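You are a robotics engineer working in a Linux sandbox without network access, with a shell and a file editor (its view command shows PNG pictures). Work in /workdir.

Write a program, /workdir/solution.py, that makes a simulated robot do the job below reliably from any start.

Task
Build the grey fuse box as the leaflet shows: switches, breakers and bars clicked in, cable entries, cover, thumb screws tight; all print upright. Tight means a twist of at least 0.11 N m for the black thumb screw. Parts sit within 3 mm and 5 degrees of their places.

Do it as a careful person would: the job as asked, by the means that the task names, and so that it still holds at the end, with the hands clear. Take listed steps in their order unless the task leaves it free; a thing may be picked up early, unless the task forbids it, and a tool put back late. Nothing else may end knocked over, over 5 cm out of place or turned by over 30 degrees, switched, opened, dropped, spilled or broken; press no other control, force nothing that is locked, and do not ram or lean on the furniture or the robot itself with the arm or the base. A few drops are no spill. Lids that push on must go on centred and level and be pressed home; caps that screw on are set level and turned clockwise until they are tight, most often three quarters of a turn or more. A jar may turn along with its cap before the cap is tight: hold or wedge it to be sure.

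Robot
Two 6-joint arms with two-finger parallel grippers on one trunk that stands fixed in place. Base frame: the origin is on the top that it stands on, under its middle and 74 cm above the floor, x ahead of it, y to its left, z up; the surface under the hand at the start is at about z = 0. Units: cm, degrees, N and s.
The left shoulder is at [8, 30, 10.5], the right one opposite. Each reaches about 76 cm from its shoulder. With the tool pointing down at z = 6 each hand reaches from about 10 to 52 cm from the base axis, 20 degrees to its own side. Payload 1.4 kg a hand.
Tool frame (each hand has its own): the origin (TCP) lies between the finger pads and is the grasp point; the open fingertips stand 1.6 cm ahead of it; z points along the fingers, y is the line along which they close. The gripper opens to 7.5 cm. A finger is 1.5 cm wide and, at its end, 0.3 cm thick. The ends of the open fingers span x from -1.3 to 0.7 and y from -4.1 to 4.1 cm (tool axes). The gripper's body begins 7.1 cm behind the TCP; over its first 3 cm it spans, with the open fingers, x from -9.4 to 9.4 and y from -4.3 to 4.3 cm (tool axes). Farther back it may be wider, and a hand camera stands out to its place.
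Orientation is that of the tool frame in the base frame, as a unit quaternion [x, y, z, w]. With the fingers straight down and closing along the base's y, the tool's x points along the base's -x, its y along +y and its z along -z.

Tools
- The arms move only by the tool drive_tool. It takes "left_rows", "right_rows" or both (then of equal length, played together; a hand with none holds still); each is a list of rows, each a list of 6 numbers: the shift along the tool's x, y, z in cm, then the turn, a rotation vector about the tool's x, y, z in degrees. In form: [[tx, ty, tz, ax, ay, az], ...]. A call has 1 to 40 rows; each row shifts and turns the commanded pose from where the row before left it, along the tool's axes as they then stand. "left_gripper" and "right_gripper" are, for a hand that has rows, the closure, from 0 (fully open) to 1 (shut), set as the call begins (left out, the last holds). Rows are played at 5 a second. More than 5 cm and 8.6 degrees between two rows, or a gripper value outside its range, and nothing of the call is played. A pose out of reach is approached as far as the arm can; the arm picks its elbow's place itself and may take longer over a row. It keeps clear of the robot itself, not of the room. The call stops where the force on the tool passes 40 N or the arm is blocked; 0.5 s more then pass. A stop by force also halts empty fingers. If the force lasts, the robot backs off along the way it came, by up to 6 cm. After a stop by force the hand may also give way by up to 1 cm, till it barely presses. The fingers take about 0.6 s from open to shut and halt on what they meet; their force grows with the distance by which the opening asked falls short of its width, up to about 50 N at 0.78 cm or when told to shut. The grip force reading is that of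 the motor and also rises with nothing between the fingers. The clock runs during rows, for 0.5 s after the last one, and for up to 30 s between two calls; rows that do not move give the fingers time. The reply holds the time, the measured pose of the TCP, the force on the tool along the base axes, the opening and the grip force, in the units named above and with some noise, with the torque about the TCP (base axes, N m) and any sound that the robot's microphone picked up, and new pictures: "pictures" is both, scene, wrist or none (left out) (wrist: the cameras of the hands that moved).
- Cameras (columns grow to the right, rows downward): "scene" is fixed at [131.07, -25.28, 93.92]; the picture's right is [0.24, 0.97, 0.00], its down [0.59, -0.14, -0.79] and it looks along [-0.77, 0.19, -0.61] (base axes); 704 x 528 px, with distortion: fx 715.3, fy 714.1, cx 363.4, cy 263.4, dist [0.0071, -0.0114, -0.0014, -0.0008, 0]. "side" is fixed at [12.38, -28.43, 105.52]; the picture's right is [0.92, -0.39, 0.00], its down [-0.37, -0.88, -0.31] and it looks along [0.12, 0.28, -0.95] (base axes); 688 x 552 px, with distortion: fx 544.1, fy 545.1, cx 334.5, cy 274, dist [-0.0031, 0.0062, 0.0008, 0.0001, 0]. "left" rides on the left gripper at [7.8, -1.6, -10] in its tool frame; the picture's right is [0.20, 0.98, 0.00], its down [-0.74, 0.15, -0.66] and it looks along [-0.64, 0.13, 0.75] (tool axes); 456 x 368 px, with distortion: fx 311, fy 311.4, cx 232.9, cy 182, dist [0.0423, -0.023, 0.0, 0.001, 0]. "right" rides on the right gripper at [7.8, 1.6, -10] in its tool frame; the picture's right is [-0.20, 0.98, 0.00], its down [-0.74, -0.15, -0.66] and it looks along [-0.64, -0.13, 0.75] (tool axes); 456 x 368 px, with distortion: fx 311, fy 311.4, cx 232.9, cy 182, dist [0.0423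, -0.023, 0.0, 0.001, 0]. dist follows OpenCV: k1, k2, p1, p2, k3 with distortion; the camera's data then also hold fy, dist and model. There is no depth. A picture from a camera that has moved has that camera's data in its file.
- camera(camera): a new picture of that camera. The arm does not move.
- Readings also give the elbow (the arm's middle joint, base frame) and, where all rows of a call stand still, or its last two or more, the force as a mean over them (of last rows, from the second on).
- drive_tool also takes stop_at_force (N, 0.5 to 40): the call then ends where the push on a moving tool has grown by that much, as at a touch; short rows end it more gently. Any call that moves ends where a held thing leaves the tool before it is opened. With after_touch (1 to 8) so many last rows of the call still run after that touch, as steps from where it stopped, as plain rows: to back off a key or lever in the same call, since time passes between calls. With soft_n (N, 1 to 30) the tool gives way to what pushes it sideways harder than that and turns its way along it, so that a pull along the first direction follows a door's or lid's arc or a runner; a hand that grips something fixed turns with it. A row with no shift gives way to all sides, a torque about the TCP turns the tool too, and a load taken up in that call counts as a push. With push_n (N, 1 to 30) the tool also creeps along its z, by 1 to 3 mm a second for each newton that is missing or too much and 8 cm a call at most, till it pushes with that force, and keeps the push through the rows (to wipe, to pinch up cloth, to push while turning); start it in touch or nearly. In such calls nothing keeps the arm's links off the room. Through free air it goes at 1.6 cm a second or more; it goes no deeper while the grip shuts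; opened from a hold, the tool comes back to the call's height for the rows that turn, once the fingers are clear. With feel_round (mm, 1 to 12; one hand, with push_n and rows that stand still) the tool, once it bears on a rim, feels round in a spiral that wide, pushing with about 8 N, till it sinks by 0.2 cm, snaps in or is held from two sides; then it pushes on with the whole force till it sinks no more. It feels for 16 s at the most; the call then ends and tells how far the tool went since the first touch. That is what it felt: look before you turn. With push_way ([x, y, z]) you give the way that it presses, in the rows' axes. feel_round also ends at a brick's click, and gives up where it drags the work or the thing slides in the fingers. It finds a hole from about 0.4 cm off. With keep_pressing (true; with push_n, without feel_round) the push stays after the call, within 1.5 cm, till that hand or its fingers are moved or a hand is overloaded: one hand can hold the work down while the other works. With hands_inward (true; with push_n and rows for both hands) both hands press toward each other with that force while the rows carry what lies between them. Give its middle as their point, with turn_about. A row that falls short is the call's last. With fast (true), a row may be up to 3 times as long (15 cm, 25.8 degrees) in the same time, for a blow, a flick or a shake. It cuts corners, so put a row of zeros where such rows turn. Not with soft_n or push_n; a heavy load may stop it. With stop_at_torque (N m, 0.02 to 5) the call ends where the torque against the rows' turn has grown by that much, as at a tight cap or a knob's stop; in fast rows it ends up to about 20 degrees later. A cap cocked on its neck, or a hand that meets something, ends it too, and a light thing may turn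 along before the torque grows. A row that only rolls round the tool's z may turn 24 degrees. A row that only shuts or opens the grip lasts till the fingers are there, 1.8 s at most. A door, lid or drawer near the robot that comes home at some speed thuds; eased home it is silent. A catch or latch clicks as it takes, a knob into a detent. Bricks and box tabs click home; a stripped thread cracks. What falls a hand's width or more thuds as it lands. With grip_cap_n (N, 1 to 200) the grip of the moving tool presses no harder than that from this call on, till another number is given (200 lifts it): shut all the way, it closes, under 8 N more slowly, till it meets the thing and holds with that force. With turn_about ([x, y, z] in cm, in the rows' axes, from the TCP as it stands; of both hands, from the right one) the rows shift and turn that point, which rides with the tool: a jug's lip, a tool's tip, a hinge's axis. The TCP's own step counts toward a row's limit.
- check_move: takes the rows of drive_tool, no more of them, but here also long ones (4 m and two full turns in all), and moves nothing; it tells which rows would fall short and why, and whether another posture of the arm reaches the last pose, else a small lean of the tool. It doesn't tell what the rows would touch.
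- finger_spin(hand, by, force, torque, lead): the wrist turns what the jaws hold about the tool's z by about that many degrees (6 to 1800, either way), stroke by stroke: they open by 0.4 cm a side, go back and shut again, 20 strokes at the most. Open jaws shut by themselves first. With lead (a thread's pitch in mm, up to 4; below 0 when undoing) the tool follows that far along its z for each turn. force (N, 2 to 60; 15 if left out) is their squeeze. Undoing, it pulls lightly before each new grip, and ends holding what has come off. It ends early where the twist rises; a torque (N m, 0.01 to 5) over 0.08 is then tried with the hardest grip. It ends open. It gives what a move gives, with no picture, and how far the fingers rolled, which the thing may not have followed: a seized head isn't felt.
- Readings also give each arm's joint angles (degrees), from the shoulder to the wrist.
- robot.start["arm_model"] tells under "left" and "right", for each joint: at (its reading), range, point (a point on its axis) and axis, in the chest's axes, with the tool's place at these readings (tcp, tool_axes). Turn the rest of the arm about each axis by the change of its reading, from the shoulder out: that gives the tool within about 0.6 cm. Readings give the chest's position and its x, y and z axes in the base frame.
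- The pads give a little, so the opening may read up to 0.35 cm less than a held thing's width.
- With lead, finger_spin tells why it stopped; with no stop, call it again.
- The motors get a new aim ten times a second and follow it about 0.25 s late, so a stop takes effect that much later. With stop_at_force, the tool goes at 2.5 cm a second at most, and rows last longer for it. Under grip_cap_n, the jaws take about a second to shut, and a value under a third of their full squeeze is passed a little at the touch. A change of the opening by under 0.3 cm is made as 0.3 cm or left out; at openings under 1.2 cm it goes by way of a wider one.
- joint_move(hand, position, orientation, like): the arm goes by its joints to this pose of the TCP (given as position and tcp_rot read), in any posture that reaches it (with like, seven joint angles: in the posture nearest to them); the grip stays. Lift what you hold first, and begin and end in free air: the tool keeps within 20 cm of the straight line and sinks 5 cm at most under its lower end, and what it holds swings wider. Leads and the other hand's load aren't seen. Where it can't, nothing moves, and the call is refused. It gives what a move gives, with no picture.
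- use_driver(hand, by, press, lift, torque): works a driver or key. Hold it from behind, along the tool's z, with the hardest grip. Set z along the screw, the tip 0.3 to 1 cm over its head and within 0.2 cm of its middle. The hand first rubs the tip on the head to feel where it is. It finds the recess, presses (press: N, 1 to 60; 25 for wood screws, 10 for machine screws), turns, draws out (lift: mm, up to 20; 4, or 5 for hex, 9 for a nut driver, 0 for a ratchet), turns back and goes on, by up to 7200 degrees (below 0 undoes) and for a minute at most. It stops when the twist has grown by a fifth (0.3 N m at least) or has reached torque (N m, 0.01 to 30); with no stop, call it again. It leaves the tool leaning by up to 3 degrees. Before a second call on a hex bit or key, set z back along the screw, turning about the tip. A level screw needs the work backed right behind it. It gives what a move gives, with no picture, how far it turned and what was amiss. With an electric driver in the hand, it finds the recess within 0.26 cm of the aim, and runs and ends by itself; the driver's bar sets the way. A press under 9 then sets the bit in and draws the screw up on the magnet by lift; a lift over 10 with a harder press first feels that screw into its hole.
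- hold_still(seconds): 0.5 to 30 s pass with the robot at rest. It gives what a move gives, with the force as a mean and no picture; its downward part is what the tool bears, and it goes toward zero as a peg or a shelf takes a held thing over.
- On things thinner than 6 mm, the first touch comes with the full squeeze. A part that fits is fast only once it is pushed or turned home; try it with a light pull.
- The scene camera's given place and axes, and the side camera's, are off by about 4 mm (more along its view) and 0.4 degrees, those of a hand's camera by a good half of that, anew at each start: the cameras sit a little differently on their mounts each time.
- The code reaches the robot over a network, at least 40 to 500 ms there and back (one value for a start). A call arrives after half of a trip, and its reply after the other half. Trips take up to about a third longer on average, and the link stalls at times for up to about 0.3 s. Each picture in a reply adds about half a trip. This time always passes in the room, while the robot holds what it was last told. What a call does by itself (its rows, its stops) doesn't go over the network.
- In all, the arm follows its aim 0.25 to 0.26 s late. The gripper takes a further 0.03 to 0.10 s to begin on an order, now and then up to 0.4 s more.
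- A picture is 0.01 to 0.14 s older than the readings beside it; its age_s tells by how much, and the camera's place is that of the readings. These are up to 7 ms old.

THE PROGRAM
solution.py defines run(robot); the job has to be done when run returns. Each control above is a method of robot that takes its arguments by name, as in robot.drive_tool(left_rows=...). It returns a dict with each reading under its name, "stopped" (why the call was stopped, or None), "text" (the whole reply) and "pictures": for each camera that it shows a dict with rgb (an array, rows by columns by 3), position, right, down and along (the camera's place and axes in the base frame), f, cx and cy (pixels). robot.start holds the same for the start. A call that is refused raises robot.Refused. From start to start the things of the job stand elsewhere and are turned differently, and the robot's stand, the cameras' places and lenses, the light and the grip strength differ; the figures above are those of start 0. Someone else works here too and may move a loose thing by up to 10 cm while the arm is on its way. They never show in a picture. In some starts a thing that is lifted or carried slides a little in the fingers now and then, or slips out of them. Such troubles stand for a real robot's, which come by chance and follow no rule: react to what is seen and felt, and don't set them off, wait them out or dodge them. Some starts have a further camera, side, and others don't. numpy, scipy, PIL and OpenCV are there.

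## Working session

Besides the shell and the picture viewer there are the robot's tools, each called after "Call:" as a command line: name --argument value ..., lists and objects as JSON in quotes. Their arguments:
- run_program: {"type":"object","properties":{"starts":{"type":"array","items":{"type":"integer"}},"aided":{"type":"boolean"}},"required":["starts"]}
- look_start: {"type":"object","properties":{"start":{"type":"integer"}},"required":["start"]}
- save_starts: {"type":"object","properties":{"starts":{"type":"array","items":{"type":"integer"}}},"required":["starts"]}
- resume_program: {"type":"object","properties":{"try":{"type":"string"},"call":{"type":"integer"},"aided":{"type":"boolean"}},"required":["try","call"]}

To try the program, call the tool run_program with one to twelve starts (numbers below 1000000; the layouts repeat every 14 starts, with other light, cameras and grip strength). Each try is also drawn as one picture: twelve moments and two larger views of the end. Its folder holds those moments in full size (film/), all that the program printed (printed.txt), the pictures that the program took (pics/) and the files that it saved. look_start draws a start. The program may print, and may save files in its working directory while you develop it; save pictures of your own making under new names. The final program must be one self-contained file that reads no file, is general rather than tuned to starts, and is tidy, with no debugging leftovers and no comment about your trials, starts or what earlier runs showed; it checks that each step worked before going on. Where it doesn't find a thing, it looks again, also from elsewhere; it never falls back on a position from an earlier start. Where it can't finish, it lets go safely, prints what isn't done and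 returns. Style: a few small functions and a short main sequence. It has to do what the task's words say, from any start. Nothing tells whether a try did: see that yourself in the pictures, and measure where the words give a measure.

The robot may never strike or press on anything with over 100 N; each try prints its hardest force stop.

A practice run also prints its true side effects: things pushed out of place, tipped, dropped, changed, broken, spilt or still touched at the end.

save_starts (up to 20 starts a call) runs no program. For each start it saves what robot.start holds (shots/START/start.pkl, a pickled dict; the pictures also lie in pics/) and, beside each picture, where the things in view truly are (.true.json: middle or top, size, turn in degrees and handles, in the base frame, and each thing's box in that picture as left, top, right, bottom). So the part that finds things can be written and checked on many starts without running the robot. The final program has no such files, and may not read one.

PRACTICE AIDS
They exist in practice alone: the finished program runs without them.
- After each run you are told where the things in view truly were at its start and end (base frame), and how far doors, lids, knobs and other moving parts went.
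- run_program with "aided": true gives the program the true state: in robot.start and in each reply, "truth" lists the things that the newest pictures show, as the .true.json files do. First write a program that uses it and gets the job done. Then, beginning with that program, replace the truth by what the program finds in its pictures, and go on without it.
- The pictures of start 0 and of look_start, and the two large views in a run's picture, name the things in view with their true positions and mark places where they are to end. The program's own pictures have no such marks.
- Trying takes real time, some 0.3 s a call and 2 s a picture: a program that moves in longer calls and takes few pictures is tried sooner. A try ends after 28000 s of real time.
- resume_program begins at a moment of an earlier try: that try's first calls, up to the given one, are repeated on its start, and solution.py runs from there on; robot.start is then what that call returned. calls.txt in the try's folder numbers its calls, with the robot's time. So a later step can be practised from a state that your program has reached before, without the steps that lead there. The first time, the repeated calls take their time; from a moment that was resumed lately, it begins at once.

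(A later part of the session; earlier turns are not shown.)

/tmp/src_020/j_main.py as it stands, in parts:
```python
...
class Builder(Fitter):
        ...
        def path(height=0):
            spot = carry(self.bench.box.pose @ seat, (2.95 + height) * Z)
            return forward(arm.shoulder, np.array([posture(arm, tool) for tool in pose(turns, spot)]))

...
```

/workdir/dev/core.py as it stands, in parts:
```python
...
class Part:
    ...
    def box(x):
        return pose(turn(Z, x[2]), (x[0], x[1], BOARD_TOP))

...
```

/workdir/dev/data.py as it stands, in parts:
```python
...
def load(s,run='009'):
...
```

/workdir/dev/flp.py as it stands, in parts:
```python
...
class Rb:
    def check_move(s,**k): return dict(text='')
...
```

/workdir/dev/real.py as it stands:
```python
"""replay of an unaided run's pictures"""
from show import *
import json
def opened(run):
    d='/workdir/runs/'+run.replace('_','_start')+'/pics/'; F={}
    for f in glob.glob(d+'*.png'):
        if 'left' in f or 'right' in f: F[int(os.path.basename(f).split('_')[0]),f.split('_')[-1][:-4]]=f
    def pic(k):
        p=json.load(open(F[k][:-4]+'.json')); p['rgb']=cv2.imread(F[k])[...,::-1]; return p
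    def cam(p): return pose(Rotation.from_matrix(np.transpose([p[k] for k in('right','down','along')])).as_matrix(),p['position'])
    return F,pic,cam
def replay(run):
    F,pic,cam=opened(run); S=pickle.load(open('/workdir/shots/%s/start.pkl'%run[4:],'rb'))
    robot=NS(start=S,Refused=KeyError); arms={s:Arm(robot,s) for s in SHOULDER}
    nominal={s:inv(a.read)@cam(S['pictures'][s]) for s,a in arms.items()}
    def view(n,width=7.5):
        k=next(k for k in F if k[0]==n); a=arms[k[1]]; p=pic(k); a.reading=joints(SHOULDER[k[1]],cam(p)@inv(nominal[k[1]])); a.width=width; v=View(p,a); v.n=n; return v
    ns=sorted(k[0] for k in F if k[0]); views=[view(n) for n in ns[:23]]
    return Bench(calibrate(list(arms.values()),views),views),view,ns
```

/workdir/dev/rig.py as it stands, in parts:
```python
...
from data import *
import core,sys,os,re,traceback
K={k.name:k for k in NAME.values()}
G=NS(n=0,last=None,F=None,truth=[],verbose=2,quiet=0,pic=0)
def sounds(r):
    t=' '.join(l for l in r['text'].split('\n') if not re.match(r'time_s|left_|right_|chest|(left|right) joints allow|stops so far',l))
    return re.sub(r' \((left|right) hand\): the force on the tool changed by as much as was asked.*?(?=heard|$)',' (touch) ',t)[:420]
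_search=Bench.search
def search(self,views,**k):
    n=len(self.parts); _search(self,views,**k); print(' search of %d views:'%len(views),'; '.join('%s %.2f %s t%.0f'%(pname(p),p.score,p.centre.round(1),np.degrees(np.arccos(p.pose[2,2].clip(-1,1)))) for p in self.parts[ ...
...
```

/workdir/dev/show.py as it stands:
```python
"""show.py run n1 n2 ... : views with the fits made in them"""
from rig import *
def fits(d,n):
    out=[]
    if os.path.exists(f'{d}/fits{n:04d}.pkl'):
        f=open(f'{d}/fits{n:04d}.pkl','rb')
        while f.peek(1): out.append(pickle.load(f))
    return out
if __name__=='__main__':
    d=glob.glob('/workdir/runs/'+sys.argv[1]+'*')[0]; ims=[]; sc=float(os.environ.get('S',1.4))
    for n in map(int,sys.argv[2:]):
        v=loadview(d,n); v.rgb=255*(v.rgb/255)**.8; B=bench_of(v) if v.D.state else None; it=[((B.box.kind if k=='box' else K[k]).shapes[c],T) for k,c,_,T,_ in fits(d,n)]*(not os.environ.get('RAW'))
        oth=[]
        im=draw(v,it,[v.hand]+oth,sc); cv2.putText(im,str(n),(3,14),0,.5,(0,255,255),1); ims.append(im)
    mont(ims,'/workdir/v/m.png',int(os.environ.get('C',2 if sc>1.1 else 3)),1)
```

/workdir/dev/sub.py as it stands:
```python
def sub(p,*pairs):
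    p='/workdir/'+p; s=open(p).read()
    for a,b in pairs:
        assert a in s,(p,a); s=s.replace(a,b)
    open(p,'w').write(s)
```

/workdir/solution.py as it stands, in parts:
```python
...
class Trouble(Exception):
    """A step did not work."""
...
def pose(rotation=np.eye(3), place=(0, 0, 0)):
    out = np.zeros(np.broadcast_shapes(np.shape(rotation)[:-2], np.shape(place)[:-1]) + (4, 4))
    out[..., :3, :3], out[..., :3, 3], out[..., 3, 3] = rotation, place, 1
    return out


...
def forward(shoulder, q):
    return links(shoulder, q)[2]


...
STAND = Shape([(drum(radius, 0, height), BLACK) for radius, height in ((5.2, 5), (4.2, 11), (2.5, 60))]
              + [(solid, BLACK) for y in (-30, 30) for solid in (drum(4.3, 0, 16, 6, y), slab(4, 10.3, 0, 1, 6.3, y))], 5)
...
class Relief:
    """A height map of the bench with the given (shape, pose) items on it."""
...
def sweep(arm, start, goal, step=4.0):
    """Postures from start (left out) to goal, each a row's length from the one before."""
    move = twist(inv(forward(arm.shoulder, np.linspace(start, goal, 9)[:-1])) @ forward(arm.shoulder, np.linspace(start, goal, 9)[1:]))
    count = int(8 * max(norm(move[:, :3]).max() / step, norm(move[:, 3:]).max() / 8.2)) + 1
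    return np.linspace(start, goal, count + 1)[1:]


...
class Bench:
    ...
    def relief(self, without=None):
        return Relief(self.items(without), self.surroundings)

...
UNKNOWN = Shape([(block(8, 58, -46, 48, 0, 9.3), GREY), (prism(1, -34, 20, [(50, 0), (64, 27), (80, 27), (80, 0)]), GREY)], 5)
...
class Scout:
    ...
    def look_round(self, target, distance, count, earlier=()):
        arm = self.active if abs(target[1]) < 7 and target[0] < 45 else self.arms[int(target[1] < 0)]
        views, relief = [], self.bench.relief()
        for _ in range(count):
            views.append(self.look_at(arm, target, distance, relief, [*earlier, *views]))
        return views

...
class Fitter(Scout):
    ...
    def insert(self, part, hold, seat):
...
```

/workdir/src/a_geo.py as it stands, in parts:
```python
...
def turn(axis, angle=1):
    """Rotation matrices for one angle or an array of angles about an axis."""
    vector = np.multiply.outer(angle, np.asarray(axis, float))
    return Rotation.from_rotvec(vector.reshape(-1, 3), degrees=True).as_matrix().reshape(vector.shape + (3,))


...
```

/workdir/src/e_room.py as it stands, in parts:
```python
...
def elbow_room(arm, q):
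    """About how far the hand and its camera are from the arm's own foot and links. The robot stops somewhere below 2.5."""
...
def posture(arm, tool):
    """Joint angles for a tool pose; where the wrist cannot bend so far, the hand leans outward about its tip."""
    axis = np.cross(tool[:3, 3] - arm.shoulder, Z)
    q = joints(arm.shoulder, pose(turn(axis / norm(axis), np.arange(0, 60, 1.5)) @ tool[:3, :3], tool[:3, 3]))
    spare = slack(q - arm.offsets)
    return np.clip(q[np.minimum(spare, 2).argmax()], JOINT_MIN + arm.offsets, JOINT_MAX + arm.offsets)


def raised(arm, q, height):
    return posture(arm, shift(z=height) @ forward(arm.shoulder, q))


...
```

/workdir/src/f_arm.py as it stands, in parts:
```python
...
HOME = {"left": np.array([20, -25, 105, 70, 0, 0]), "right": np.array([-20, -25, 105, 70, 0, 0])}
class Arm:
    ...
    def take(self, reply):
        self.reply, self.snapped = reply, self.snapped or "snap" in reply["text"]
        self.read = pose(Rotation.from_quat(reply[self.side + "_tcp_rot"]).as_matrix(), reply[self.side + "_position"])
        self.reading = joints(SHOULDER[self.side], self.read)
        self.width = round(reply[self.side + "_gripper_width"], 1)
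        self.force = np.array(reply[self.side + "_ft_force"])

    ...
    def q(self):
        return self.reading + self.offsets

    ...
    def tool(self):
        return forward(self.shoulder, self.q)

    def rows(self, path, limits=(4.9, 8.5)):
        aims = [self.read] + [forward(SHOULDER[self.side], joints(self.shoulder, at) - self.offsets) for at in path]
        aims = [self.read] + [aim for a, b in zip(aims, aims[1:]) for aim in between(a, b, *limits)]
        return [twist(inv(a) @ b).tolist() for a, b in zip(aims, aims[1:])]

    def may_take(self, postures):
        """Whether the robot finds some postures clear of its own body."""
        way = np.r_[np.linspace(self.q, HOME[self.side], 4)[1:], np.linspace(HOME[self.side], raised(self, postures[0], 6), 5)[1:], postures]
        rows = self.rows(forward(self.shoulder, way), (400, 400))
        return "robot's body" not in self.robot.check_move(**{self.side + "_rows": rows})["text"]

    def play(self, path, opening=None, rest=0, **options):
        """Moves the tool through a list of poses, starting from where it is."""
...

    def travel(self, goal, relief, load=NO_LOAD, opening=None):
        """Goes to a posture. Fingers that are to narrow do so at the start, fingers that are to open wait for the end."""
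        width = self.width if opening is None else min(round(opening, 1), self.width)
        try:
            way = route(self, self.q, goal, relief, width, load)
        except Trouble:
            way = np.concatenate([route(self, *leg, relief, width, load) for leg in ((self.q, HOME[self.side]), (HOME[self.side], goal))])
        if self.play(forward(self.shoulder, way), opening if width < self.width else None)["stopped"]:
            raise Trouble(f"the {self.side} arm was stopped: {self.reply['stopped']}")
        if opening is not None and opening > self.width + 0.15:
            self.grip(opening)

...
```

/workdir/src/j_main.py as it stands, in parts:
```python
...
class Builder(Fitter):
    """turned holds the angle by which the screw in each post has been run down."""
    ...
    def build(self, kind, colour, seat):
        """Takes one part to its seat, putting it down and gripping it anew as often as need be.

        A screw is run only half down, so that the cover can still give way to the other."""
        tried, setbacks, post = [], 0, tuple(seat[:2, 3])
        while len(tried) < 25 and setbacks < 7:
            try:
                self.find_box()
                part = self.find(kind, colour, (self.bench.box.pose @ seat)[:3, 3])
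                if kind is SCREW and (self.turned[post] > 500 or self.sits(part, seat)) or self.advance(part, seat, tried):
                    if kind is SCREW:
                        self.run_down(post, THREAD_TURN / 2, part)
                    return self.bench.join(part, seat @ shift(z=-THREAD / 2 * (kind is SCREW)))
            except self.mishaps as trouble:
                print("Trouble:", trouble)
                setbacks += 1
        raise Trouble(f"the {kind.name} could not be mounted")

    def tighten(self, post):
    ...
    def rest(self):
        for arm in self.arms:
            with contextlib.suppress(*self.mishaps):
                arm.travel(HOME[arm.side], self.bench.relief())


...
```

```bash
cd /workdir; dev/py - <<'E'
import pickle
D=pickle.load(open('runs/030_start386/fold.pkl','rb'))
for o in [o for o in D if 'body' in o[3]][:3]: print(o[3][:700],'\n')
E
ls runs/029_start401; cut -c1-330 runs/029_start401/log.txt | head -40; cat dev/stk.py | head -30
```

```text
left hand would fall short: row 29, 30 (row 29: the arm would meet the robot's body; short by 1.8 cm and 3.0 degrees; no clear posture reaches the last pose from here; it does with the tool turned by [-18.0, 5.0, -24.0] degrees about the base axes) 

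right hand would fall short: row 29, 30 (row 29: the arm would meet the robot's body; short by 0.7 cm and 6.0 degrees; no clear posture reaches the last pose from here; it does with the tool turned by [-13.0, -5.0, -5.0] degrees about the base axes) 

right hand would fall short: row 27, 28, 29, 30 (row 27: the arm would meet the robot's body; short by 0.6 cm and 3.0 degrees; no clear posture reaches the last pose from here) 

calls.txt
film
film.png
log.txt
printed.txt
solution.py
time_s: 302.0
left_position: [27.95, 37.93, 21.76]
left_tcp_rot: [-0.184, 0.942, 0.04, 0.278]
left_ft_force: [0.2, -0.6, 0.1]
left_torque: [0.03, -0.01, -0.02]
left_gripper_width: 7.49
left_finger_force: 0.0
left_joint angles: [-20.7, -24.9, 0.0, 105.5, 66.8, 89.2, 1.6]
left_elbow: [-2.49, 26.8, 34.51]
right_position: [17.02, -17.84, 9.77]
right_tcp_rot: [0.65, 0.62, 0.286, -0.333]
right_ft_force: [0.1, 1.1, 0.5]
right_torque: [-0.02, 0.05, 0.05]
right_gripper_width: 7.46
right_finger_force: 0.0
right_joint angles: [-17.7, -20.5, 0.0, 152.5, 72.2, 42.4, 64.3]
right_elbow: [-0.91, -27.8, 35.2]
right joints allow a turn about the tool's z of: [0.0, -90.0]
chest position: [0.0, 0.0, 10.5]
chest axes: [[1.0, 0.0, 0.0], [0.0, 1.0, 0.0], [0.0, 0.0, 1.0]]
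stops so far: 1
stopped in row 1 (right hand): the arm was blocked (arm near the robot's body); the commanded pose is now the measured one
q [-17.6 -20.3 152.4  72.2 -47.6  64.2] slack 15.774018423880278 folds False
stay -> every row is in reach
j0 -1 -> every row is in reach
j0 +1 -> every row is in reach
j1 -1 -> every row is in reach
j1 +1 -> every row is in reach
j2 -1 -> every row is in reach
j2 +1 -> right hand would fall short: row 1, 2, 3 (row 1: the arm would meet the robot's body; short by 0.8 cm and 2.0 degrees; no clear posture reaches the last pose from here)
j3 -1 -> every row is in reach
j3 +1 -> right hand would fall short: row 1, 2, 3 (row 1: the arm would meet the robot's body; short by 0.5 cm and 2.0 degrees; no clear posture reaches the last pose from here)
j4 -1 -> every row is in reach
j4 +1 -> right hand would fall short: row 1, 2, 3 (row 1: the arm would meet the robot's body; short by 0.5 cm and 2.0 degrees; no clear posture reaches the last pose from here; it does with the tool turned by [2.0, 22.0, 20.0] degrees about the base axes)
j5 -1 -> every row is in reach
j5 +1 -> right hand would fall short: row 2, 3 (row 2: the arm would meet the robot's body; short by 0.2 cm and 3.0 degrees; no clear posture reaches the last pose from here; it does with the tool turned by [4.0, 9.0, 11.0] degrees about the base axes)
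up -> right hand would fall short: row 1, 2, 3, 4 (row 1: the arm would meet the robot's body; short by 0.9 cm and 0.0 degrees; another posture of the arm reaches the last pose)
home -> every row is in reach
home fine -> every row is in reach
from rig import *
from detview import loadbench
for s in (112,114,115,116,117,119,120,121,122,123,124,125):
    A,V,B=loadbench(s); o=[]
    for kind,col,seat in STEPS[:12]:
        P=[p for p in B.parts if p.kind is kind and p.colour==col]
        if P: B.join(P[0],seat)
    rel=B.relief()
    for kind,col,seat in STEPS[12:]:
        for a in A:
            m,_,w=stroke(a,rel,carry(B.box.pose@seat,1.95*Z)); o.append('%s %d/%.0f'%(a.side[0],len(w),np.degrees(np.arcsin(w[0][2,0])) if len(w) else 0))
    print(s%14,o,A[1].offsets.round(0))
```

```bash
cd /workdir; dev/py - <<'E'
import sys; sys.path.insert(0,'dev')
from sub import sub
sub('src/f_arm.py',
('''        way = np.r_[np.linspace(self.q, HOME[self.side], 4)[1:],''','''        way = np.r_[np.linspace(self.q, HOME[self.side], 9)[1:],'''),
('''    def travel(self, goal''','''    def unfold(self):
        """Frees a hand that is cramped against the robot's own body, by going part of the way home."""
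        if elbow_room(self, self.q) < 0 or "robot's body" in self.reply["text"]:
            self.play(forward(self.shoulder, sweep(self, self.q, 0.75 * self.q + 0.25 * HOME[self.side])))

    def travel(self, goal'''),
('''        except Trouble:
            way = np.concatenate(''','''        except Trouble:
            self.unfold()
            way = np.concatenate('''),
('''        if self.play(forward(self.shoulder, way), opening if width < self.width else None)["stopped"]:
            raise Trouble(f"the {self.side} arm was stopped: {self.reply['stopped']}")
''','''        stopped = self.play(forward(self.shoulder, way), opening if width < self.width else None)["stopped"]
        if stopped:
            self.unfold()
            raise Trouble(f"the {self.side} arm was stopped: {stopped}")
'''))
sub('src/j_main.py',('''                setbacks += 1
''','''                setbacks += 1
                self.rest()
'''))
E
bash dev/build.sh; cat > dev/exp9.py <<'E'
from rig import *
import real
def run(robot):
    sys.stdout=open('log.txt','w',buffering=1)
    B,view,ns=real.replay('028_401'); arms={}
    for n in ns[:23]: a=view(n).arm; arms[a.side]=a
    class Rb:
        def __getattr__(s,name):
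            def call(**k):
                r=getattr(robot,name)(**k); print('  ',name,(r['text'] if name=='check_move' else str(r.get('stopped'))+' '+sounds(r) if name!='camera' else '')[:170]); return r
            return call
    F=Builder.__new__(Builder); F.arms=[arms['left'],arms['right']]; F.bench=B; F.mishaps=(Trouble,robot.Refused); F.active=a=arms['right']
    for x in F.arms: x.robot=Rb(); x.take(robot.start); print(x.offsets.round(1),x.q.round(),elbow_room(x,x.q))
    rel=Relief([(UNKNOWN,pose()),(STAND,pose())]); goal=np.array([30,0,100,70,0,0.])
    for k in (4,9):
        way=np.linspace(a.q,HOME['right'],k)[1:]; print(k); a.robot.check_move(right_rows=a.rows(forward(a.shoulder,way),(400,400)))
    print('may',a.may_take([goal]))
    for i in range(2):
        try: a.travel(goal,B.relief()); print('arrived',a.q.round())
        except Trouble as e: print('T',e,a.q.round(),a.tool[:3,3].round(1),elbow_room(a,a.q)); print('may',a.may_take([goal]))
    for t in ((17,-14,3),(13,-25,1),(15,-33,1),(12,14,1)):
        vs=F.look_round(np.array(t,float),19,2); print(t,[(round(float(elbow_room(v.arm,v.reading+v.arm.offsets)),1),v.eye.round()) for v in vs])
        for i,v in enumerate(vs): cv2.imwrite('look_%d_%d_%d.png'%(t[0],t[1],i),v.rgb[...,::-1].astype(np.uint8))
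    F.rest()
E
ls shots | tr '\n' ' '; cp solution.py /tmp/solution_keep.py; cmp solution.py dev/solution_025.py
```

```text
0 1 10 11 12 13 2 3 386 4 5 6 7 8 9 
```

Call:
save_starts --starts '[401]'

```text
shots/401: start.pkl, pics/000_scene.true.json, pics/000_right.true.json, pics/000_left.true.json, pics/000_side.true.json
```

```bash
cd /workdir; cat > solution.py <<'E'
import sys; sys.path.insert(0,'/workdir/dev')
def run(robot): import exp9; exp9.run(robot)
E
dev/py - <<'E'
import sys; sys.path.insert(0,'dev')
from rig import *
import real,time
t=time.time(); B,view,ns=real.replay('028_401'); print(time.time()-t,B.box.pose[:3,3])
E
```

```text
3.7164840698242188 [36.2   4.96  1.2 ]
```

Call:
resume_program --try "028_start401" --call 296

```text
start 401: the program ran to its end; ended at 343 s after 32 calls; force stops 0; side effects: none; picture: runs/032_start401/film.png
truly, at the start (base frame, cm): black cable entry middle [18.9, -6.6, 1.4], turned -5.0 degrees; black cable entry middle [17.2, -28.9, 1.4], turned 144.0 degrees; white fuse box cover middle [39.5, -21.0, 3.3], turned -90.0 degrees; red main switch middle [51.9, 27.5, 2.5], turned 0.0 degrees; black trip switch middle [51.3, 16.9, 2.7], turned 0.0 degrees; blue circuit breaker middle [28.5, 20.6, 5.0], turned -90.0 degrees; blue circuit breaker middle [28.5, 30.2, 5.0], turned -90.0 degrees; blue circuit breaker middle [28.5, 35.0, 5.0], turned -90.0 degrees; yellow circuit breaker middle [28.5, 25.4, 5.0], turned -90.0 degrees; yellow circuit breaker middle [28.5, 39.8, 5.0], turned -90.0 degrees; blue neutral bar middle [45.3, 35.1, 1.9], turned -24.0 degrees; green earth bar middle [36.4, 40.6, 1.9], turned -106.0 degrees; black thumb screw middle [20.0, -8.8, 1.3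], turned 42.0 degrees; black thumb screw middle [25.7, -16.0, 2.5], turned -117.0 degrees; grey fuse box middle [36.0, 5.0, 4.2], turned -90.0 degrees; fuse box kit board middle [36.0, 5.0, 1.5], turned -90.0 degrees
truly, at the end (base frame, cm): black cable entry middle [18.9, -6.6, 1.4], turned -5.0 degrees; black cable entry middle [17.2, -28.9, 1.4], turned 144.0 degrees; white fuse box cover middle [39.5, -21.0, 3.3], turned -90.0 degrees; red main switch middle [16.3, -13.9, 3.8], turned -93.0 degrees; black trip switch middle [51.3, 16.9, 2.7], turned 0.0 degrees; blue circuit breaker middle [28.5, 20.6, 5.0], turned -90.0 degrees; blue circuit breaker middle [28.5, 30.2, 5.0], turned -90.0 degrees; blue circuit breaker middle [28.5, 35.0, 5.0], turned -90.0 degrees; yellow circuit breaker middle [28.5, 25.4, 5.0], turned -90.0 degrees; yellow circuit breaker middle [28.5, 39.8, 5.0], turned -90.0 degrees; blue neutral bar middle [45.3, 35.1, 1.9], turned -24.0 degrees; green earth bar middle [36.4, 40.6, 1.9], turned -106.0 degrees; black thumb screw middle [20.0, -8.8, 1.3], turned 42.0 degrees; black thumb screw middle [25.9, -16.2, 2.5], turned -44.0 degrees; grey fuse box middle [36.0, 5.0, 4.2], turned -90.0 degrees; fuse box kit board middle [36.0, 5.0, 1.5], turned -90.0 degrees
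```

```bash
cd /workdir; cut -c1-260 runs/032_start401/log.txt; cat runs/032_start401/printed.txt | tail -5; dev/py - <<'E'
import cv2,glob,numpy as np
fs=sorted(glob.glob('runs/032_start401/look_*')); ims=[cv2.imread(f) for f in fs]; print(fs)
cv2.imwrite('v/m.png',cv2.resize(np.vstack([np.hstack(ims[:4]),np.hstack(ims[4:8])]),None,fx=.7,fy=.7))
E
```

```text
[-0.  -0.1  0.1  2.8 -0.4  2.1] [ 21. -25. 106.  70.   0.   0.] 7.834174215355187
[-0.7  0.2  0.5 -2.7 -1.5 -2.3] [-18. -20. 153.  69. -49.  62.] 0.9691127978248915
4
   check_move right hand would fall short: row 1 (row 1: the arm would meet the robot's body; short by 5.9 cm and 36.0 degrees; another posture of the arm reaches the last pose)
9
   check_move every row is in reach
   check_move every row is in reach
may True
   drive_tool None 
arrived [ 30.  -0. 101.  70.  -0.   0.]
   drive_tool None 
arrived [30.  0. 99. 70.  0.  0.]
   check_move every row is in reach
   drive_tool None 
   camera 
   check_move every row is in reach
   drive_tool None 
   camera 
(17, -14, 3) [(7.2, array([ 18., -15.,  22.])), (9.1, array([14., -5., 19.]))]
   check_move every row is in reach
   drive_tool None 
   camera 
   check_move every row is in reach
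   drive_tool None 
   camera 
(13, -25, 1) [(4.3, array([ 17., -23.,  20.])), (4.3, array([  8., -16.,  17.]))]
   check_move every row is in reach
   drive_tool None 
   camera 
   check_move every row is in reach
   drive_tool None 
   camera 
(15, -33, 1) [(4.0, array([ 14., -34.,  20.])), (4.3, array([ 17., -23.,  17.]))]
   check_move every row is in reach
   drive_tool None 
   drive_tool None 
   camera 
   check_move every row is in reach
   drive_tool None 
   camera 
(12, 14, 1) [(5.3, array([11., 15., 20.])), (5.2, array([ 1., 17., 16.]))]
   drive_tool None 
   drive_tool None 
['runs/032_start401/look_12_14_0.png', 'runs/032_start401/look_12_14_1.png', 'runs/032_start401/look_13_-25_0.png', 'runs/032_start401/look_13_-25_1.png', 'runs/032_start401/look_15_-33_0.png', 'runs/032_start401/look_15_-33_1.png', 'runs/032_start401/look_17_-14_0.png', 'runs/032_start401/look_17_-14_1.png']
```

View /workdir/v/m.png

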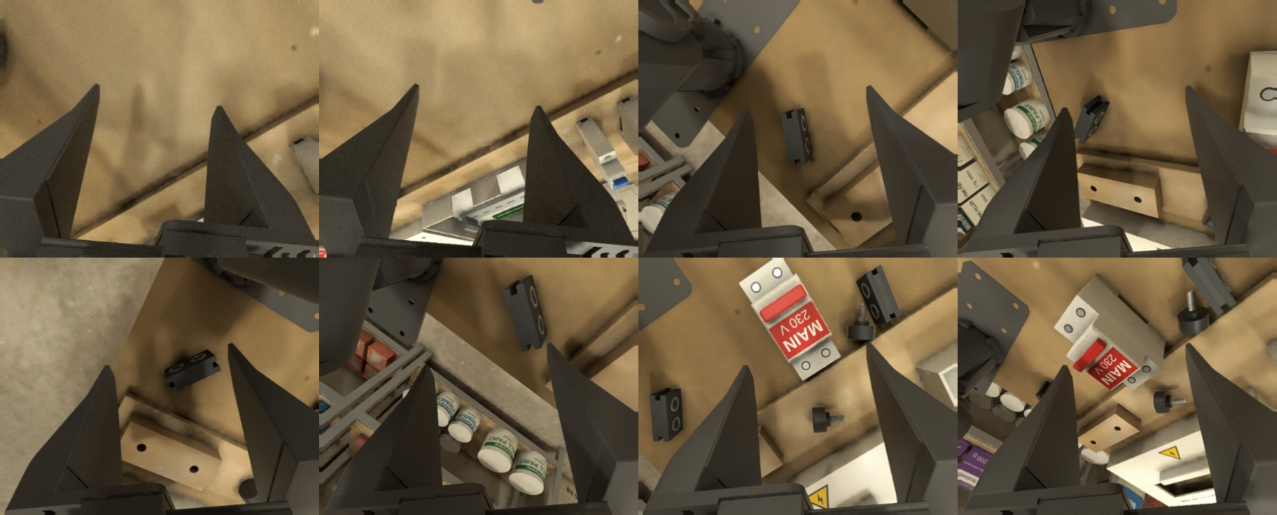

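```bash
cd /workdir; dev/py - <<'E'
import sys; sys.path.insert(0,'dev')
from sub import sub
s=open('dev/exp9.py').read()
s=s[:s.index("    for k in (4,9)")]+'''    for i in range(3):
        try: a.travel(goal,rel); print('arrived',a.q.round())
        except Trouble as e: print('T',e,a.q.round(),a.tool[:3,3].round(1),elbow_room(a,a.q)); print('may',a.may_take([goal]))
    # full stretch
    for x in (52,56,60,66):
        g=posture(a,pose(turn(Y,170),(x,-10,24))); print('stretch',g.round()); a.travel(g,B.relief()); print(a.q.round(),a.tool[:3,3].round(1),a.reply['right_joint angles'])
    a.travel(goal,rel); F.rest()
'''
open('dev/exp9.py','w').write(s)
E
cat dev/plall.sh dev/pl.py dev/pls.py | head -80
```

```text
cd /workdir/dev; ./py pl.py 112 114 115 120 121 122 > a.txt 2>&1 & cd /workdir/dev; ./py pl.py 116 117 119 123 124 125 > b.txt 2>&1; wait; cat a.txt b.txt
from rig import *
from detview import loadbench
for s in map(int,sys.argv[1:]):
    A,V,B=loadbench(s); o=[]
    for a in A: a.reading=HOME[a.side]
    for p in B.parts: p.pose=shift(z=-B.hover(p,B.relief(p)))@p.pose
    for kind,col,seat in STEPS:
        P=[p for p in B.parts if p.kind is kind and p.colour==col]
        if not P: continue
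        p=P[0]
        if kind.name[-5:] in os.environ.get('K',kind.name):
            t=time.time()
            try:
                core.plan(B,A,p,B.box.pose@seat@kind.twins,[]); ch=DEBUG[-1]
                if os.environ.get('V'): print(s,kind.name[-5:],'c%.0f'%DEBUG[-2][-1],desc(ch,kind))
                o.append('%s t%.0f n%d c%.0f p%.1f %.0fs'%(kind.name[-5:],np.degrees(np.arccos(p.pose[2,2])),len(ch)//2,DEBUG[-2][-1],min(h.play for h in ch),time.time()-t))
            except Trouble: o.append('%s NO WAY %s'%(kind.name,p.centre))
        B.join(p,seat)
    print(s,'L%d'%(s%14),'; '.join(o))
from rig import *
from detview import loadbench
for s in map(int,sys.argv[1:]):
    A,V,B=loadbench(s); o=[]
    for a in A: a.reading=HOME[a.side]
    for p in B.parts: p.pose=shift(z=-B.hover(p,B.relief(p)))@p.pose
    for kind,col,seat in STEPS[:12]:
        P=[p for p in B.parts if p.kind is kind and p.colour==col]
        if P: B.join(P[0],seat)
    for i,p in enumerate([p for p in B.parts if p.kind is SCREW]):
      for kind,col,seat in STEPS[12+i:13+i]:
            t=time.time()
            try:
                core.plan(B,A,p,B.box.pose@seat@kind.twins,[]); ch=DEBUG[-1]
                print(s%14,'c%.0f'%DEBUG[-2][-1],desc(ch,kind),'%.0fs'%(time.time()-t))
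            except Trouble: print(s%14,'NO WAY',p.centre,'t%.0f'%np.degrees(np.arccos(p.pose[2,2])))
```

Call:
resume_program --try "028_start401" --call 296

```text
start 401: the program ran to its end; ended at 329 s after 10 calls; force stops 0; side effects: none; picture: runs/033_start401/film.png
truly, at the start (base frame, cm): black cable entry middle [18.9, -6.6, 1.4], turned -5.0 degrees; black cable entry middle [17.2, -28.9, 1.4], turned 144.0 degrees; white fuse box cover middle [39.5, -21.0, 3.3], turned -90.0 degrees; red main switch middle [51.9, 27.5, 2.5], turned 0.0 degrees; black trip switch middle [51.3, 16.9, 2.7], turned 0.0 degrees; blue circuit breaker middle [28.5, 20.6, 5.0], turned -90.0 degrees; blue circuit breaker middle [28.5, 30.2, 5.0], turned -90.0 degrees; blue circuit breaker middle [28.5, 35.0, 5.0], turned -90.0 degrees; yellow circuit breaker middle [28.5, 25.4, 5.0], turned -90.0 degrees; yellow circuit breaker middle [28.5, 39.8, 5.0], turned -90.0 degrees; blue neutral bar middle [45.3, 35.1, 1.9], turned -24.0 degrees; green earth bar middle [36.4, 40.6, 1.9], turned -106.0 degrees; black thumb screw middle [20.0, -8.8, 1.3], turned 42.0 degrees; black thumb screw middle [25.7, -16.0, 2.5], turned -117.0 degrees; grey fuse box middle [36.0, 5.0, 4.2], turned -90.0 degrees; fuse box kit board middle [36.0, 5.0, 1.5], turned -90.0 degrees
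truly, at the end (base frame, cm): black cable entry middle [18.9, -6.6, 1.4], turned -5.0 degrees; black cable entry middle [17.2, -28.9, 1.4], turned 144.0 degrees; white fuse box cover middle [39.5, -21.0, 3.3], turned -90.0 degrees; red main switch middle [16.7, -14.3, 3.8], turned -90.0 degrees; black trip switch middle [51.3, 16.9, 2.7], turned 0.0 degrees; blue circuit breaker middle [28.5, 20.6, 5.0], turned -90.0 degrees; blue circuit breaker middle [28.5, 30.2, 5.0], turned -90.0 degrees; blue circuit breaker middle [28.5, 35.0, 5.0], turned -90.0 degrees; yellow circuit breaker middle [28.5, 25.4, 5.0], turned -90.0 degrees; yellow circuit breaker middle [28.5, 39.8, 5.0], turned -90.0 degrees; blue neutral bar middle [45.3, 35.1, 1.9], turned -24.0 degrees; green earth bar middle [36.4, 40.6, 1.9], turned -106.0 degrees; black thumb screw middle [20.0, -8.8, 1.3], turned 42.0 degrees; black thumb screw middle [25.9, -16.2, 2.5], turned -44.0 degrees; grey fuse box middle [36.0, 5.0, 4.2], turned -90.0 degrees; fuse box kit board middle [36.0, 5.0, 1.5], turned -90.0 degrees
```

```bash
cd /workdir; cut -c1-260 runs/033_start401/log.txt; cat runs/033_start401/printed.txt | tail -5; nproc; (time bash dev/plall.sh) > /tmp/pl_new.txt 2>&1; cut -c1-700 /tmp/pl_new.txt
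```

```text
[-0.  -0.1  0.1  2.8 -0.4  2.1] [ 21. -25. 106.  70.   0.   0.] 7.834174215355187
[-0.7  0.2  0.5 -2.7 -1.5 -2.3] [-18. -20. 153.  69. -49.  62.] 0.9691127978248915
   drive_tool None 
arrived [ 30.  -1. 101.  70.  -0.   1.]
   drive_tool None 
arrived [30.  1. 99. 70. -0.  0.]
   drive_tool None 
arrived [30.  0. 99. 70. -0.  0.]
stretch [22. 38. 32. 72.  3. 22.]
   drive_tool None 
[23. 36. 35. 70.  3. 22.] [51.5 -9.8 23.9] [23.4, 36.4, 0.0, 34.7, 73.4, 94.6, 23.9]
stretch [21. 42. 28. 65.  3. 21.]
   drive_tool None 
[21. 42. 28. 66.  4. 21.] [ 55.7 -10.1  24.2] [21.7, 41.9, 0.0, 27.6, 68.8, 95.2, 23.4]
stretch [19. 43. 33. 53.  3. 19.]
   drive_tool None 
[19. 45. 28. 55.  3. 19.] [60.3 -9.9 24.1] [20.1, 45.3, 0.0, 27.2, 58.3, 94.3, 21.5]
stretch [18. 49. 30. 39.  3. 18.]
   drive_tool None 
[17. 50. 27. 39.  2. 18.] [ 66.4 -10.2  24.6] [18.1, 49.9, 0.0, 26.7, 42.2, 94.0, 19.8]
   drive_tool None 
   drive_tool None 
   drive_tool None 
2
112 L0 witch t1 n1 c8 p0.8 2s; witch t103 n3 c24 p0.4 1s; eaker t1 n1 c11 p0.2 2s; eaker t1 n1 c12 p0.2 1s; eaker t1 n1 c12 p0.2 1s; eaker t2 n1 c12 p0.2 1s; eaker t2 n1 c12 p0.2 1s; l bar t90 n2 c21 p0.2 5s; h bar t89 n2 c23 p0.2 5s; entry t0 n1 c7 p0.4 8s; entry t90 n3 c28 p0.2 7s; cover t1 n1 c10 p0.5 1s; screw t94 n2 c17 p0.4 4s; screw t179 n3 c28 p0.4 3s
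114 L2 witch t1 n1 c8 p0.8 0s; witch t90 n3 c22 p0.6 1s; eaker t1 n1 c11 p0.4 1s; eaker t0 n1 c12 p0.2 1s; eaker t1 n1 c12 p0.2 1s; eaker t1 n1 c12 p0.2 1s; eaker t1 n1 c13 p0.2 1s; l bar t92 n3 c30 p0.2 5s; h bar t92 n2 c24 p0.2 5s; entry t1 n1 c7 p0.4 7s; entry t1 n1 c8 p0.2 6s; cover t4 n1 c9 p0.5 0s; screw t94 n2 c18 p0.2 3s; screw t92 n2 c17 p0.4 3s
115 L3 witch t1 n1 c8 p0.7 0s; witch t0 n1 c8 p0.6 0s; eaker t1 n1 c10 p0.4 0s; eaker t1 n1 c10 p0.4 1s; eaker t0 n1 c10 p0.4 1s; eaker t1 n1 c15 p0.4 1s; eaker t1 n1 c10 p0.4 1s; l bar t95 n3 c29 p0.2 4s; h bar t88 n2 c26 p0.1 3s; entry t1 n1 c7 p0.4 7s; entry t19 n1 c16 p0.4 6s; cover t1 n1 c9 p0.5 0s; screw t63 n2 c18 p0.2 4s; screw t179 n3 c28 p0.4 4s
120 L8 witch t1 n1 c8 p0.8 1s; witch t90 n2 c19 p0.4 1s; eaker t1 n1 c12 p0.2 1s; eaker t1 n1 c12 p0.2 1s; eaker t1 n1 c12 p0.2 1s; eaker t1 n1 c12 p0.2 1s; eaker t1 n1 c13 p0.2 1s; l bar t90 n3 c31 p0.2 5s; h bar t89 n2 c23 p0.2 5s; entry t3 n1 c8 p0.4 8s; entry t90 n3 c23 p0.2 8s; cover t1 n1 c9 p0.5 0s; screw t99 n2 c20 p0.2 3s; screw t94 n2 c19 p0.2 3s
121 L9 witch t91 n3 c21 p0.4 1s; witch t106 n3 c28 p0.6 1s; eaker t1 n1 c9 p0.4 1s; eaker t1 n1 c10 p0.4 1s; eaker t1 n1 c10 p0.4 1s; eaker t0 n1 c11 p0.4 1s; eaker t1 n1 c12 p0.2 1s; l bar t93 n2 c21 p0.2 3s; h bar t90 n2 c22 p0.2 4s; entry t0 n1 c11 p0.1 8s; entry t3 n1 c8 p0.4 7s; cover t1 n1 c11 p0.3 0s; screw t92 n2 c18 p0.4 3s; screw t94 n2 c18 p0.2 3s
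122 L10 witch t0 n1 c10 p0.6 1s; witch t106 n3 c27 p0.4 1s; eaker t0 n1 c12 p0.2 1s; eaker t0 n1 c12 p0.2 1s; eaker t1 n1 c13 p0.2 1s; eaker t0 n1 c15 p0.2 1s; eaker t0 n2 c17 p0.4 1s; l bar t91 n2 c23 p0.2 4s; h bar t89 n3 c30 p0.2 4s; entry t1 n1 c12 p0.2 7s; entry t90 n3 c23 p0.2 7s; cover t1 n1 c9 p0.4 0s; screw t63 n2 c17 p0.4 3s; screw t95 n2 c19 p0.4 3s
116 L4 witch t1 n1 c9 p0.8 2s; witch t91 n2 c21 p0.2 1s; eaker t1 n1 c12 p0.2 2s; eaker t1 n1 c12 p0.2 1s; eaker t1 n1 c12 p0.2 1s; eaker t1 n1 c13 p0.2 1s; eaker t4 n2 c15 p0.4 1s; h bar t90 n2 c25 p0.2 6s; entry t2 n1 c7 p0.4 8s; entry t0 n1 c8 p0.4 7s; cover t1 n1 c13 p0.4 1s; screw t178 n3 c27 p0.4 4s; screw t94 n2 c24 p0.1 3s
117 L5 witch t1 n1 c8 p0.8 0s; witch t0 n1 c9 p0.6 1s; eaker t0 n1 c12 p0.2 1s; eaker t1 n1 c12 p0.2 1s; eaker t1 n1 c12 p0.2 1s; eaker t1 n1 c12 p0.2 1s; eaker t1 n1 c14 p0.2 1s; l bar t92 n3 c30 p0.2 5s; h bar t91 n2 c25 p0.2 3s; entry t2 n1 c7 p0.4 6s; entry t91 n2 c17 p0.4 6s; cover t1 n1 c8 p0.5 0s; screw t93 n2 c17 p0.4 3s; screw t94 n2 c19 p0.2 3s
119 L7 witch t94 n3 c21 p0.4 0s; witch t90 n3 c21 p0.6 1s; eaker t0 n1 c10 p0.4 1s; eaker t0 n1 c11 p0.4 1s; eaker t0 n1 c12 p0.2 1s; eaker t1 n1 c12 p0.2 1s; eaker t2 n1 c13 p0.2 1s; l bar t89 n2 c22 p0.2 4s; h bar t90 n2 c23 p0.2 4s; entry t0 n1 c7 p0.4 8s; entry t15 n1 c8 p0.4 7s; cover t0 n1 c10 p0.5 0s; screw t94 n2 c20 p0.2 3s; screw t103 n2 c18 p0.2 3s
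123 L11 witch t1 n1 c9 p0.8 0s; witch t107 n3 c27 p0.4 1s; eaker t1 n1 c12 p0.2 1s; eaker t0 n1 c12 p0.2 1s; eaker t1 n1 c12 p0.2 1s; eaker t1 n1 c13 p0.2 1s; eaker t2 n2 c15 p0.4 1s; l bar t93 n2 c23 p0.2 4s; h bar t90 n3 c30 p0.2 4s; entry t1 n2 c13 p0.4 7s; entry t1 n1 c8 p0.4 7s; cover t0 n1 c9 p0.5 0s; screw t97 n2 c21 p0.1 3s; screw t92 n2 c20 p0.2 3s
124 L12 witch t88 n2 c16 p0.6 0s; witch t0 n1 c9 p0.6 1s; eaker t1 n1 c11 p0.4 1s; eaker t1 n1 c12 p0.2 1s; eaker t1 n1 c12 p0.2 1s; eaker t1 n1 c12 p0.2 1s; eaker t2 n1 c12 p0.2 1s; l bar t92 n2 c22 p0.2 4s; h bar t90 n2 c23 p0.2 4s; entry t20 n1 c7 p0.4 6s; entry t20 n1 c7 p0.4 7s; cover t1 n1 c8 p0.5 0s; screw t93 n2 c19 p0.2 3s; screw t94 n2 c17 p0.4 3s
125 L13 witch t90 n3 c22 p0.2 0s; witch t81 n2 c18 p0.2 0s; eaker t0 n1 c9 p0.6 0s; eaker t1 n1 c9 p0.6 1s; eaker t0 n1 c11 p0.2 1s; eaker t1 n2 c16 p0.2 1s; eaker t0 n1 c11 p0.2 1s; l bar t6 n1 c10 p0.3 3s; h bar t92 n3 c29 p0.2 3s; entry t21 n1 c8 p0.4 7s; entry t1 n1 c8 p0.4 6s; cover t0 n1 c9 p0.5 0s; screw t93 n2 c17 p0.4 4s; screw t94 n2 c17 p0.4 4s

real	3m45.081s
user	7m11.841s
sys	0m2.871s
```

```bash
cd /workdir; dev/py - <<'E'
s=open('dev/exp9.py').read()
s=s[:s.index("    for i in range(3)")]+'''    import core
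    keep=core.route
    core.route=lambda arm,start,*k: sweep(arm,start,raised(arm,start,6),2.5)
    try: a.travel(goal,rel); print('arrived',a.q.round())
    except Trouble as e: print('T',e,a.q.round(),a.tool[:3,3].round(1),elbow_room(a,a.q)); print('may',a.may_take([goal]))
    core.route=keep
    F.rest(); print(a.q.round())
'''
open('dev/exp9.py','w').write(s)
E
```

```text
(no output)
```

Call:
resume_program --try "028_start401" --call 296

```text
start 401: the program ran to its end; ended at 313 s after 3 calls; force stops 0; side effects: none; picture: runs/034_start401/film.png
truly, at the start (base frame, cm): black cable entry middle [18.9, -6.6, 1.4], turned -5.0 degrees; black cable entry middle [17.2, -28.9, 1.4], turned 144.0 degrees; white fuse box cover middle [39.5, -21.0, 3.3], turned -90.0 degrees; red main switch middle [51.9, 27.5, 2.5], turned 0.0 degrees; black trip switch middle [51.3, 16.9, 2.7], turned 0.0 degrees; blue circuit breaker middle [28.5, 20.6, 5.0], turned -90.0 degrees; blue circuit breaker middle [28.5, 30.2, 5.0], turned -90.0 degrees; blue circuit breaker middle [28.5, 35.0, 5.0], turned -90.0 degrees; yellow circuit breaker middle [28.5, 25.4, 5.0], turned -90.0 degrees; yellow circuit breaker middle [28.5, 39.8, 5.0], turned -90.0 degrees; blue neutral bar middle [45.3, 35.1, 1.9], turned -24.0 degrees; green earth bar middle [36.4, 40.6, 1.9], turned -106.0 degrees; black thumb screw middle [20.0, -8.8, 1.3], turned 42.0 degrees; black thumb screw middle [25.7, -16.0, 2.5], turned -117.0 degrees; grey fuse box middle [36.0, 5.0, 4.2], turned -90.0 degrees; fuse box kit board middle [36.0, 5.0, 1.5], turned -90.0 degrees
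truly, at the end (base frame, cm): black cable entry middle [18.9, -6.6, 1.4], turned -5.0 degrees; black cable entry middle [17.2, -28.9, 1.4], turned 144.0 degrees; white fuse box cover middle [39.5, -21.0, 3.3], turned -90.0 degrees; red main switch middle [16.7, -14.3, 3.8], turned -90.0 degrees; black trip switch middle [51.3, 16.9, 2.7], turned 0.0 degrees; blue circuit breaker middle [28.5, 20.6, 5.0], turned -90.0 degrees; blue circuit breaker middle [28.5, 30.2, 5.0], turned -90.0 degrees; blue circuit breaker middle [28.5, 35.0, 5.0], turned -90.0 degrees; yellow circuit breaker middle [28.5, 25.4, 5.0], turned -90.0 degrees; yellow circuit breaker middle [28.5, 39.8, 5.0], turned -90.0 degrees; blue neutral bar middle [45.3, 35.1, 1.9], turned -24.0 degrees; green earth bar middle [36.4, 40.6, 1.9], turned -106.0 degrees; black thumb screw middle [25.9, -16.2, 2.5], turned -44.0 degrees; grey fuse box middle [36.0, 5.0, 4.2], turned -90.0 degrees; fuse box kit board middle [36.0, 5.0, 1.5], turned -90.0 degrees
```

```bash
cd /workdir; d=$(ls -d runs/* | tail -1); cut -c1-300 $d/log.txt; tail -5 $d/printed.txt
```

```text
[-0.  -0.1  0.1  2.8 -0.4  2.1] [ 21. -25. 106.  70.   0.   0.] 7.834174215355187
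[-0.7  0.2  0.5 -2.7 -1.5 -2.3] [-18. -20. 153.  69. -49.  62.] 0.9691127978248915
   drive_tool None 
arrived [-25. -17. 151.  84. -63.  32.]
   drive_tool None 
   drive_tool None 
[-21. -24. 104.  70.  -1.  -0.]
```

```bash
cd /workdir; sed -i 's/sweep(arm,start,raised(arm,start,6),2.5)/sweep(arm,start,start+np.array([0,0,3,6,0,0]),2.5)/' dev/exp9.py
```

```text
(no output)
```

Call:
resume_program --try "028_start401" --call 296

```text
start 401: the program ran to its end; ended at 309 s after 3 calls; force stops 0; side effects: none; picture: runs/035_start401/film.png
truly, at the start (base frame, cm): black cable entry middle [18.9, -6.6, 1.4], turned -5.0 degrees; black cable entry middle [17.2, -28.9, 1.4], turned 144.0 degrees; white fuse box cover middle [39.5, -21.0, 3.3], turned -90.0 degrees; red main switch middle [51.9, 27.5, 2.5], turned 0.0 degrees; black trip switch middle [51.3, 16.9, 2.7], turned 0.0 degrees; blue circuit breaker middle [28.5, 20.6, 5.0], turned -90.0 degrees; blue circuit breaker middle [28.5, 30.2, 5.0], turned -90.0 degrees; blue circuit breaker middle [28.5, 35.0, 5.0], turned -90.0 degrees; yellow circuit breaker middle [28.5, 25.4, 5.0], turned -90.0 degrees; yellow circuit breaker middle [28.5, 39.8, 5.0], turned -90.0 degrees; blue neutral bar middle [45.3, 35.1, 1.9], turned -24.0 degrees; green earth bar middle [36.4, 40.6, 1.9], turned -106.0 degrees; black thumb screw middle [20.0, -8.8, 1.3], turned 42.0 degrees; black thumb screw middle [25.7, -16.0, 2.5], turned -117.0 degrees; grey fuse box middle [36.0, 5.0, 4.2], turned -90.0 degrees; fuse box kit board middle [36.0, 5.0, 1.5], turned -90.0 degrees
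truly, at the end (base frame, cm): black cable entry middle [18.9, -6.6, 1.4], turned -5.0 degrees; black cable entry middle [17.2, -28.9, 1.4], turned 144.0 degrees; white fuse box cover middle [39.5, -21.0, 3.3], turned -90.0 degrees; red main switch middle [16.7, -14.3, 3.8], turned -90.0 degrees; black trip switch middle [51.3, 16.9, 2.7], turned 0.0 degrees; blue circuit breaker middle [28.5, 20.6, 5.0], turned -90.0 degrees; blue circuit breaker middle [28.5, 30.2, 5.0], turned -90.0 degrees; blue circuit breaker middle [28.5, 35.0, 5.0], turned -90.0 degrees; yellow circuit breaker middle [28.5, 25.4, 5.0], turned -90.0 degrees; yellow circuit breaker middle [28.5, 39.8, 5.0], turned -90.0 degrees; blue neutral bar middle [45.3, 35.1, 1.9], turned -24.0 degrees; green earth bar middle [36.4, 40.6, 1.9], turned -106.0 degrees; black thumb screw middle [20.0, -8.8, 1.3], turned 42.0 degrees; black thumb screw middle [25.9, -16.2, 2.5], turned -44.0 degrees; fuse box kit board middle [36.0, 5.0, 1.5], turned -90.0 degrees; grey fuse box middle [36.0, 5.0, 4.2], turned -90.0 degrees
```

```bash
cd /workdir; d=$(ls -d runs/* | tail -1); cut -c1-400 $d/log.txt; tail -5 $d/printed.txt
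```

```text
[-0.  -0.1  0.1  2.8 -0.4  2.1] [ 21. -25. 106.  70.   0.   0.] 7.834174215355187
[-0.7  0.2  0.5 -2.7 -1.5 -2.3] [-18. -20. 153.  69. -49.  62.] 0.9691127978248915
   drive_tool None right hand out of reach, approached as far as the arm can: row 1 (row 1: the arm would meet the robot's body; short by 1.3 cm and 4.0 degrees)
arrived [-18. -20. 153.  69. -49.  62.]
   drive_tool None 
   drive_tool None right hand out of reach, approached as far as the arm can: row 1 (row 1: the arm would meet the robot's body; short by 1.8 cm and 3.0 degrees)
[-18. -20. 153.  69. -49.  62.]
```

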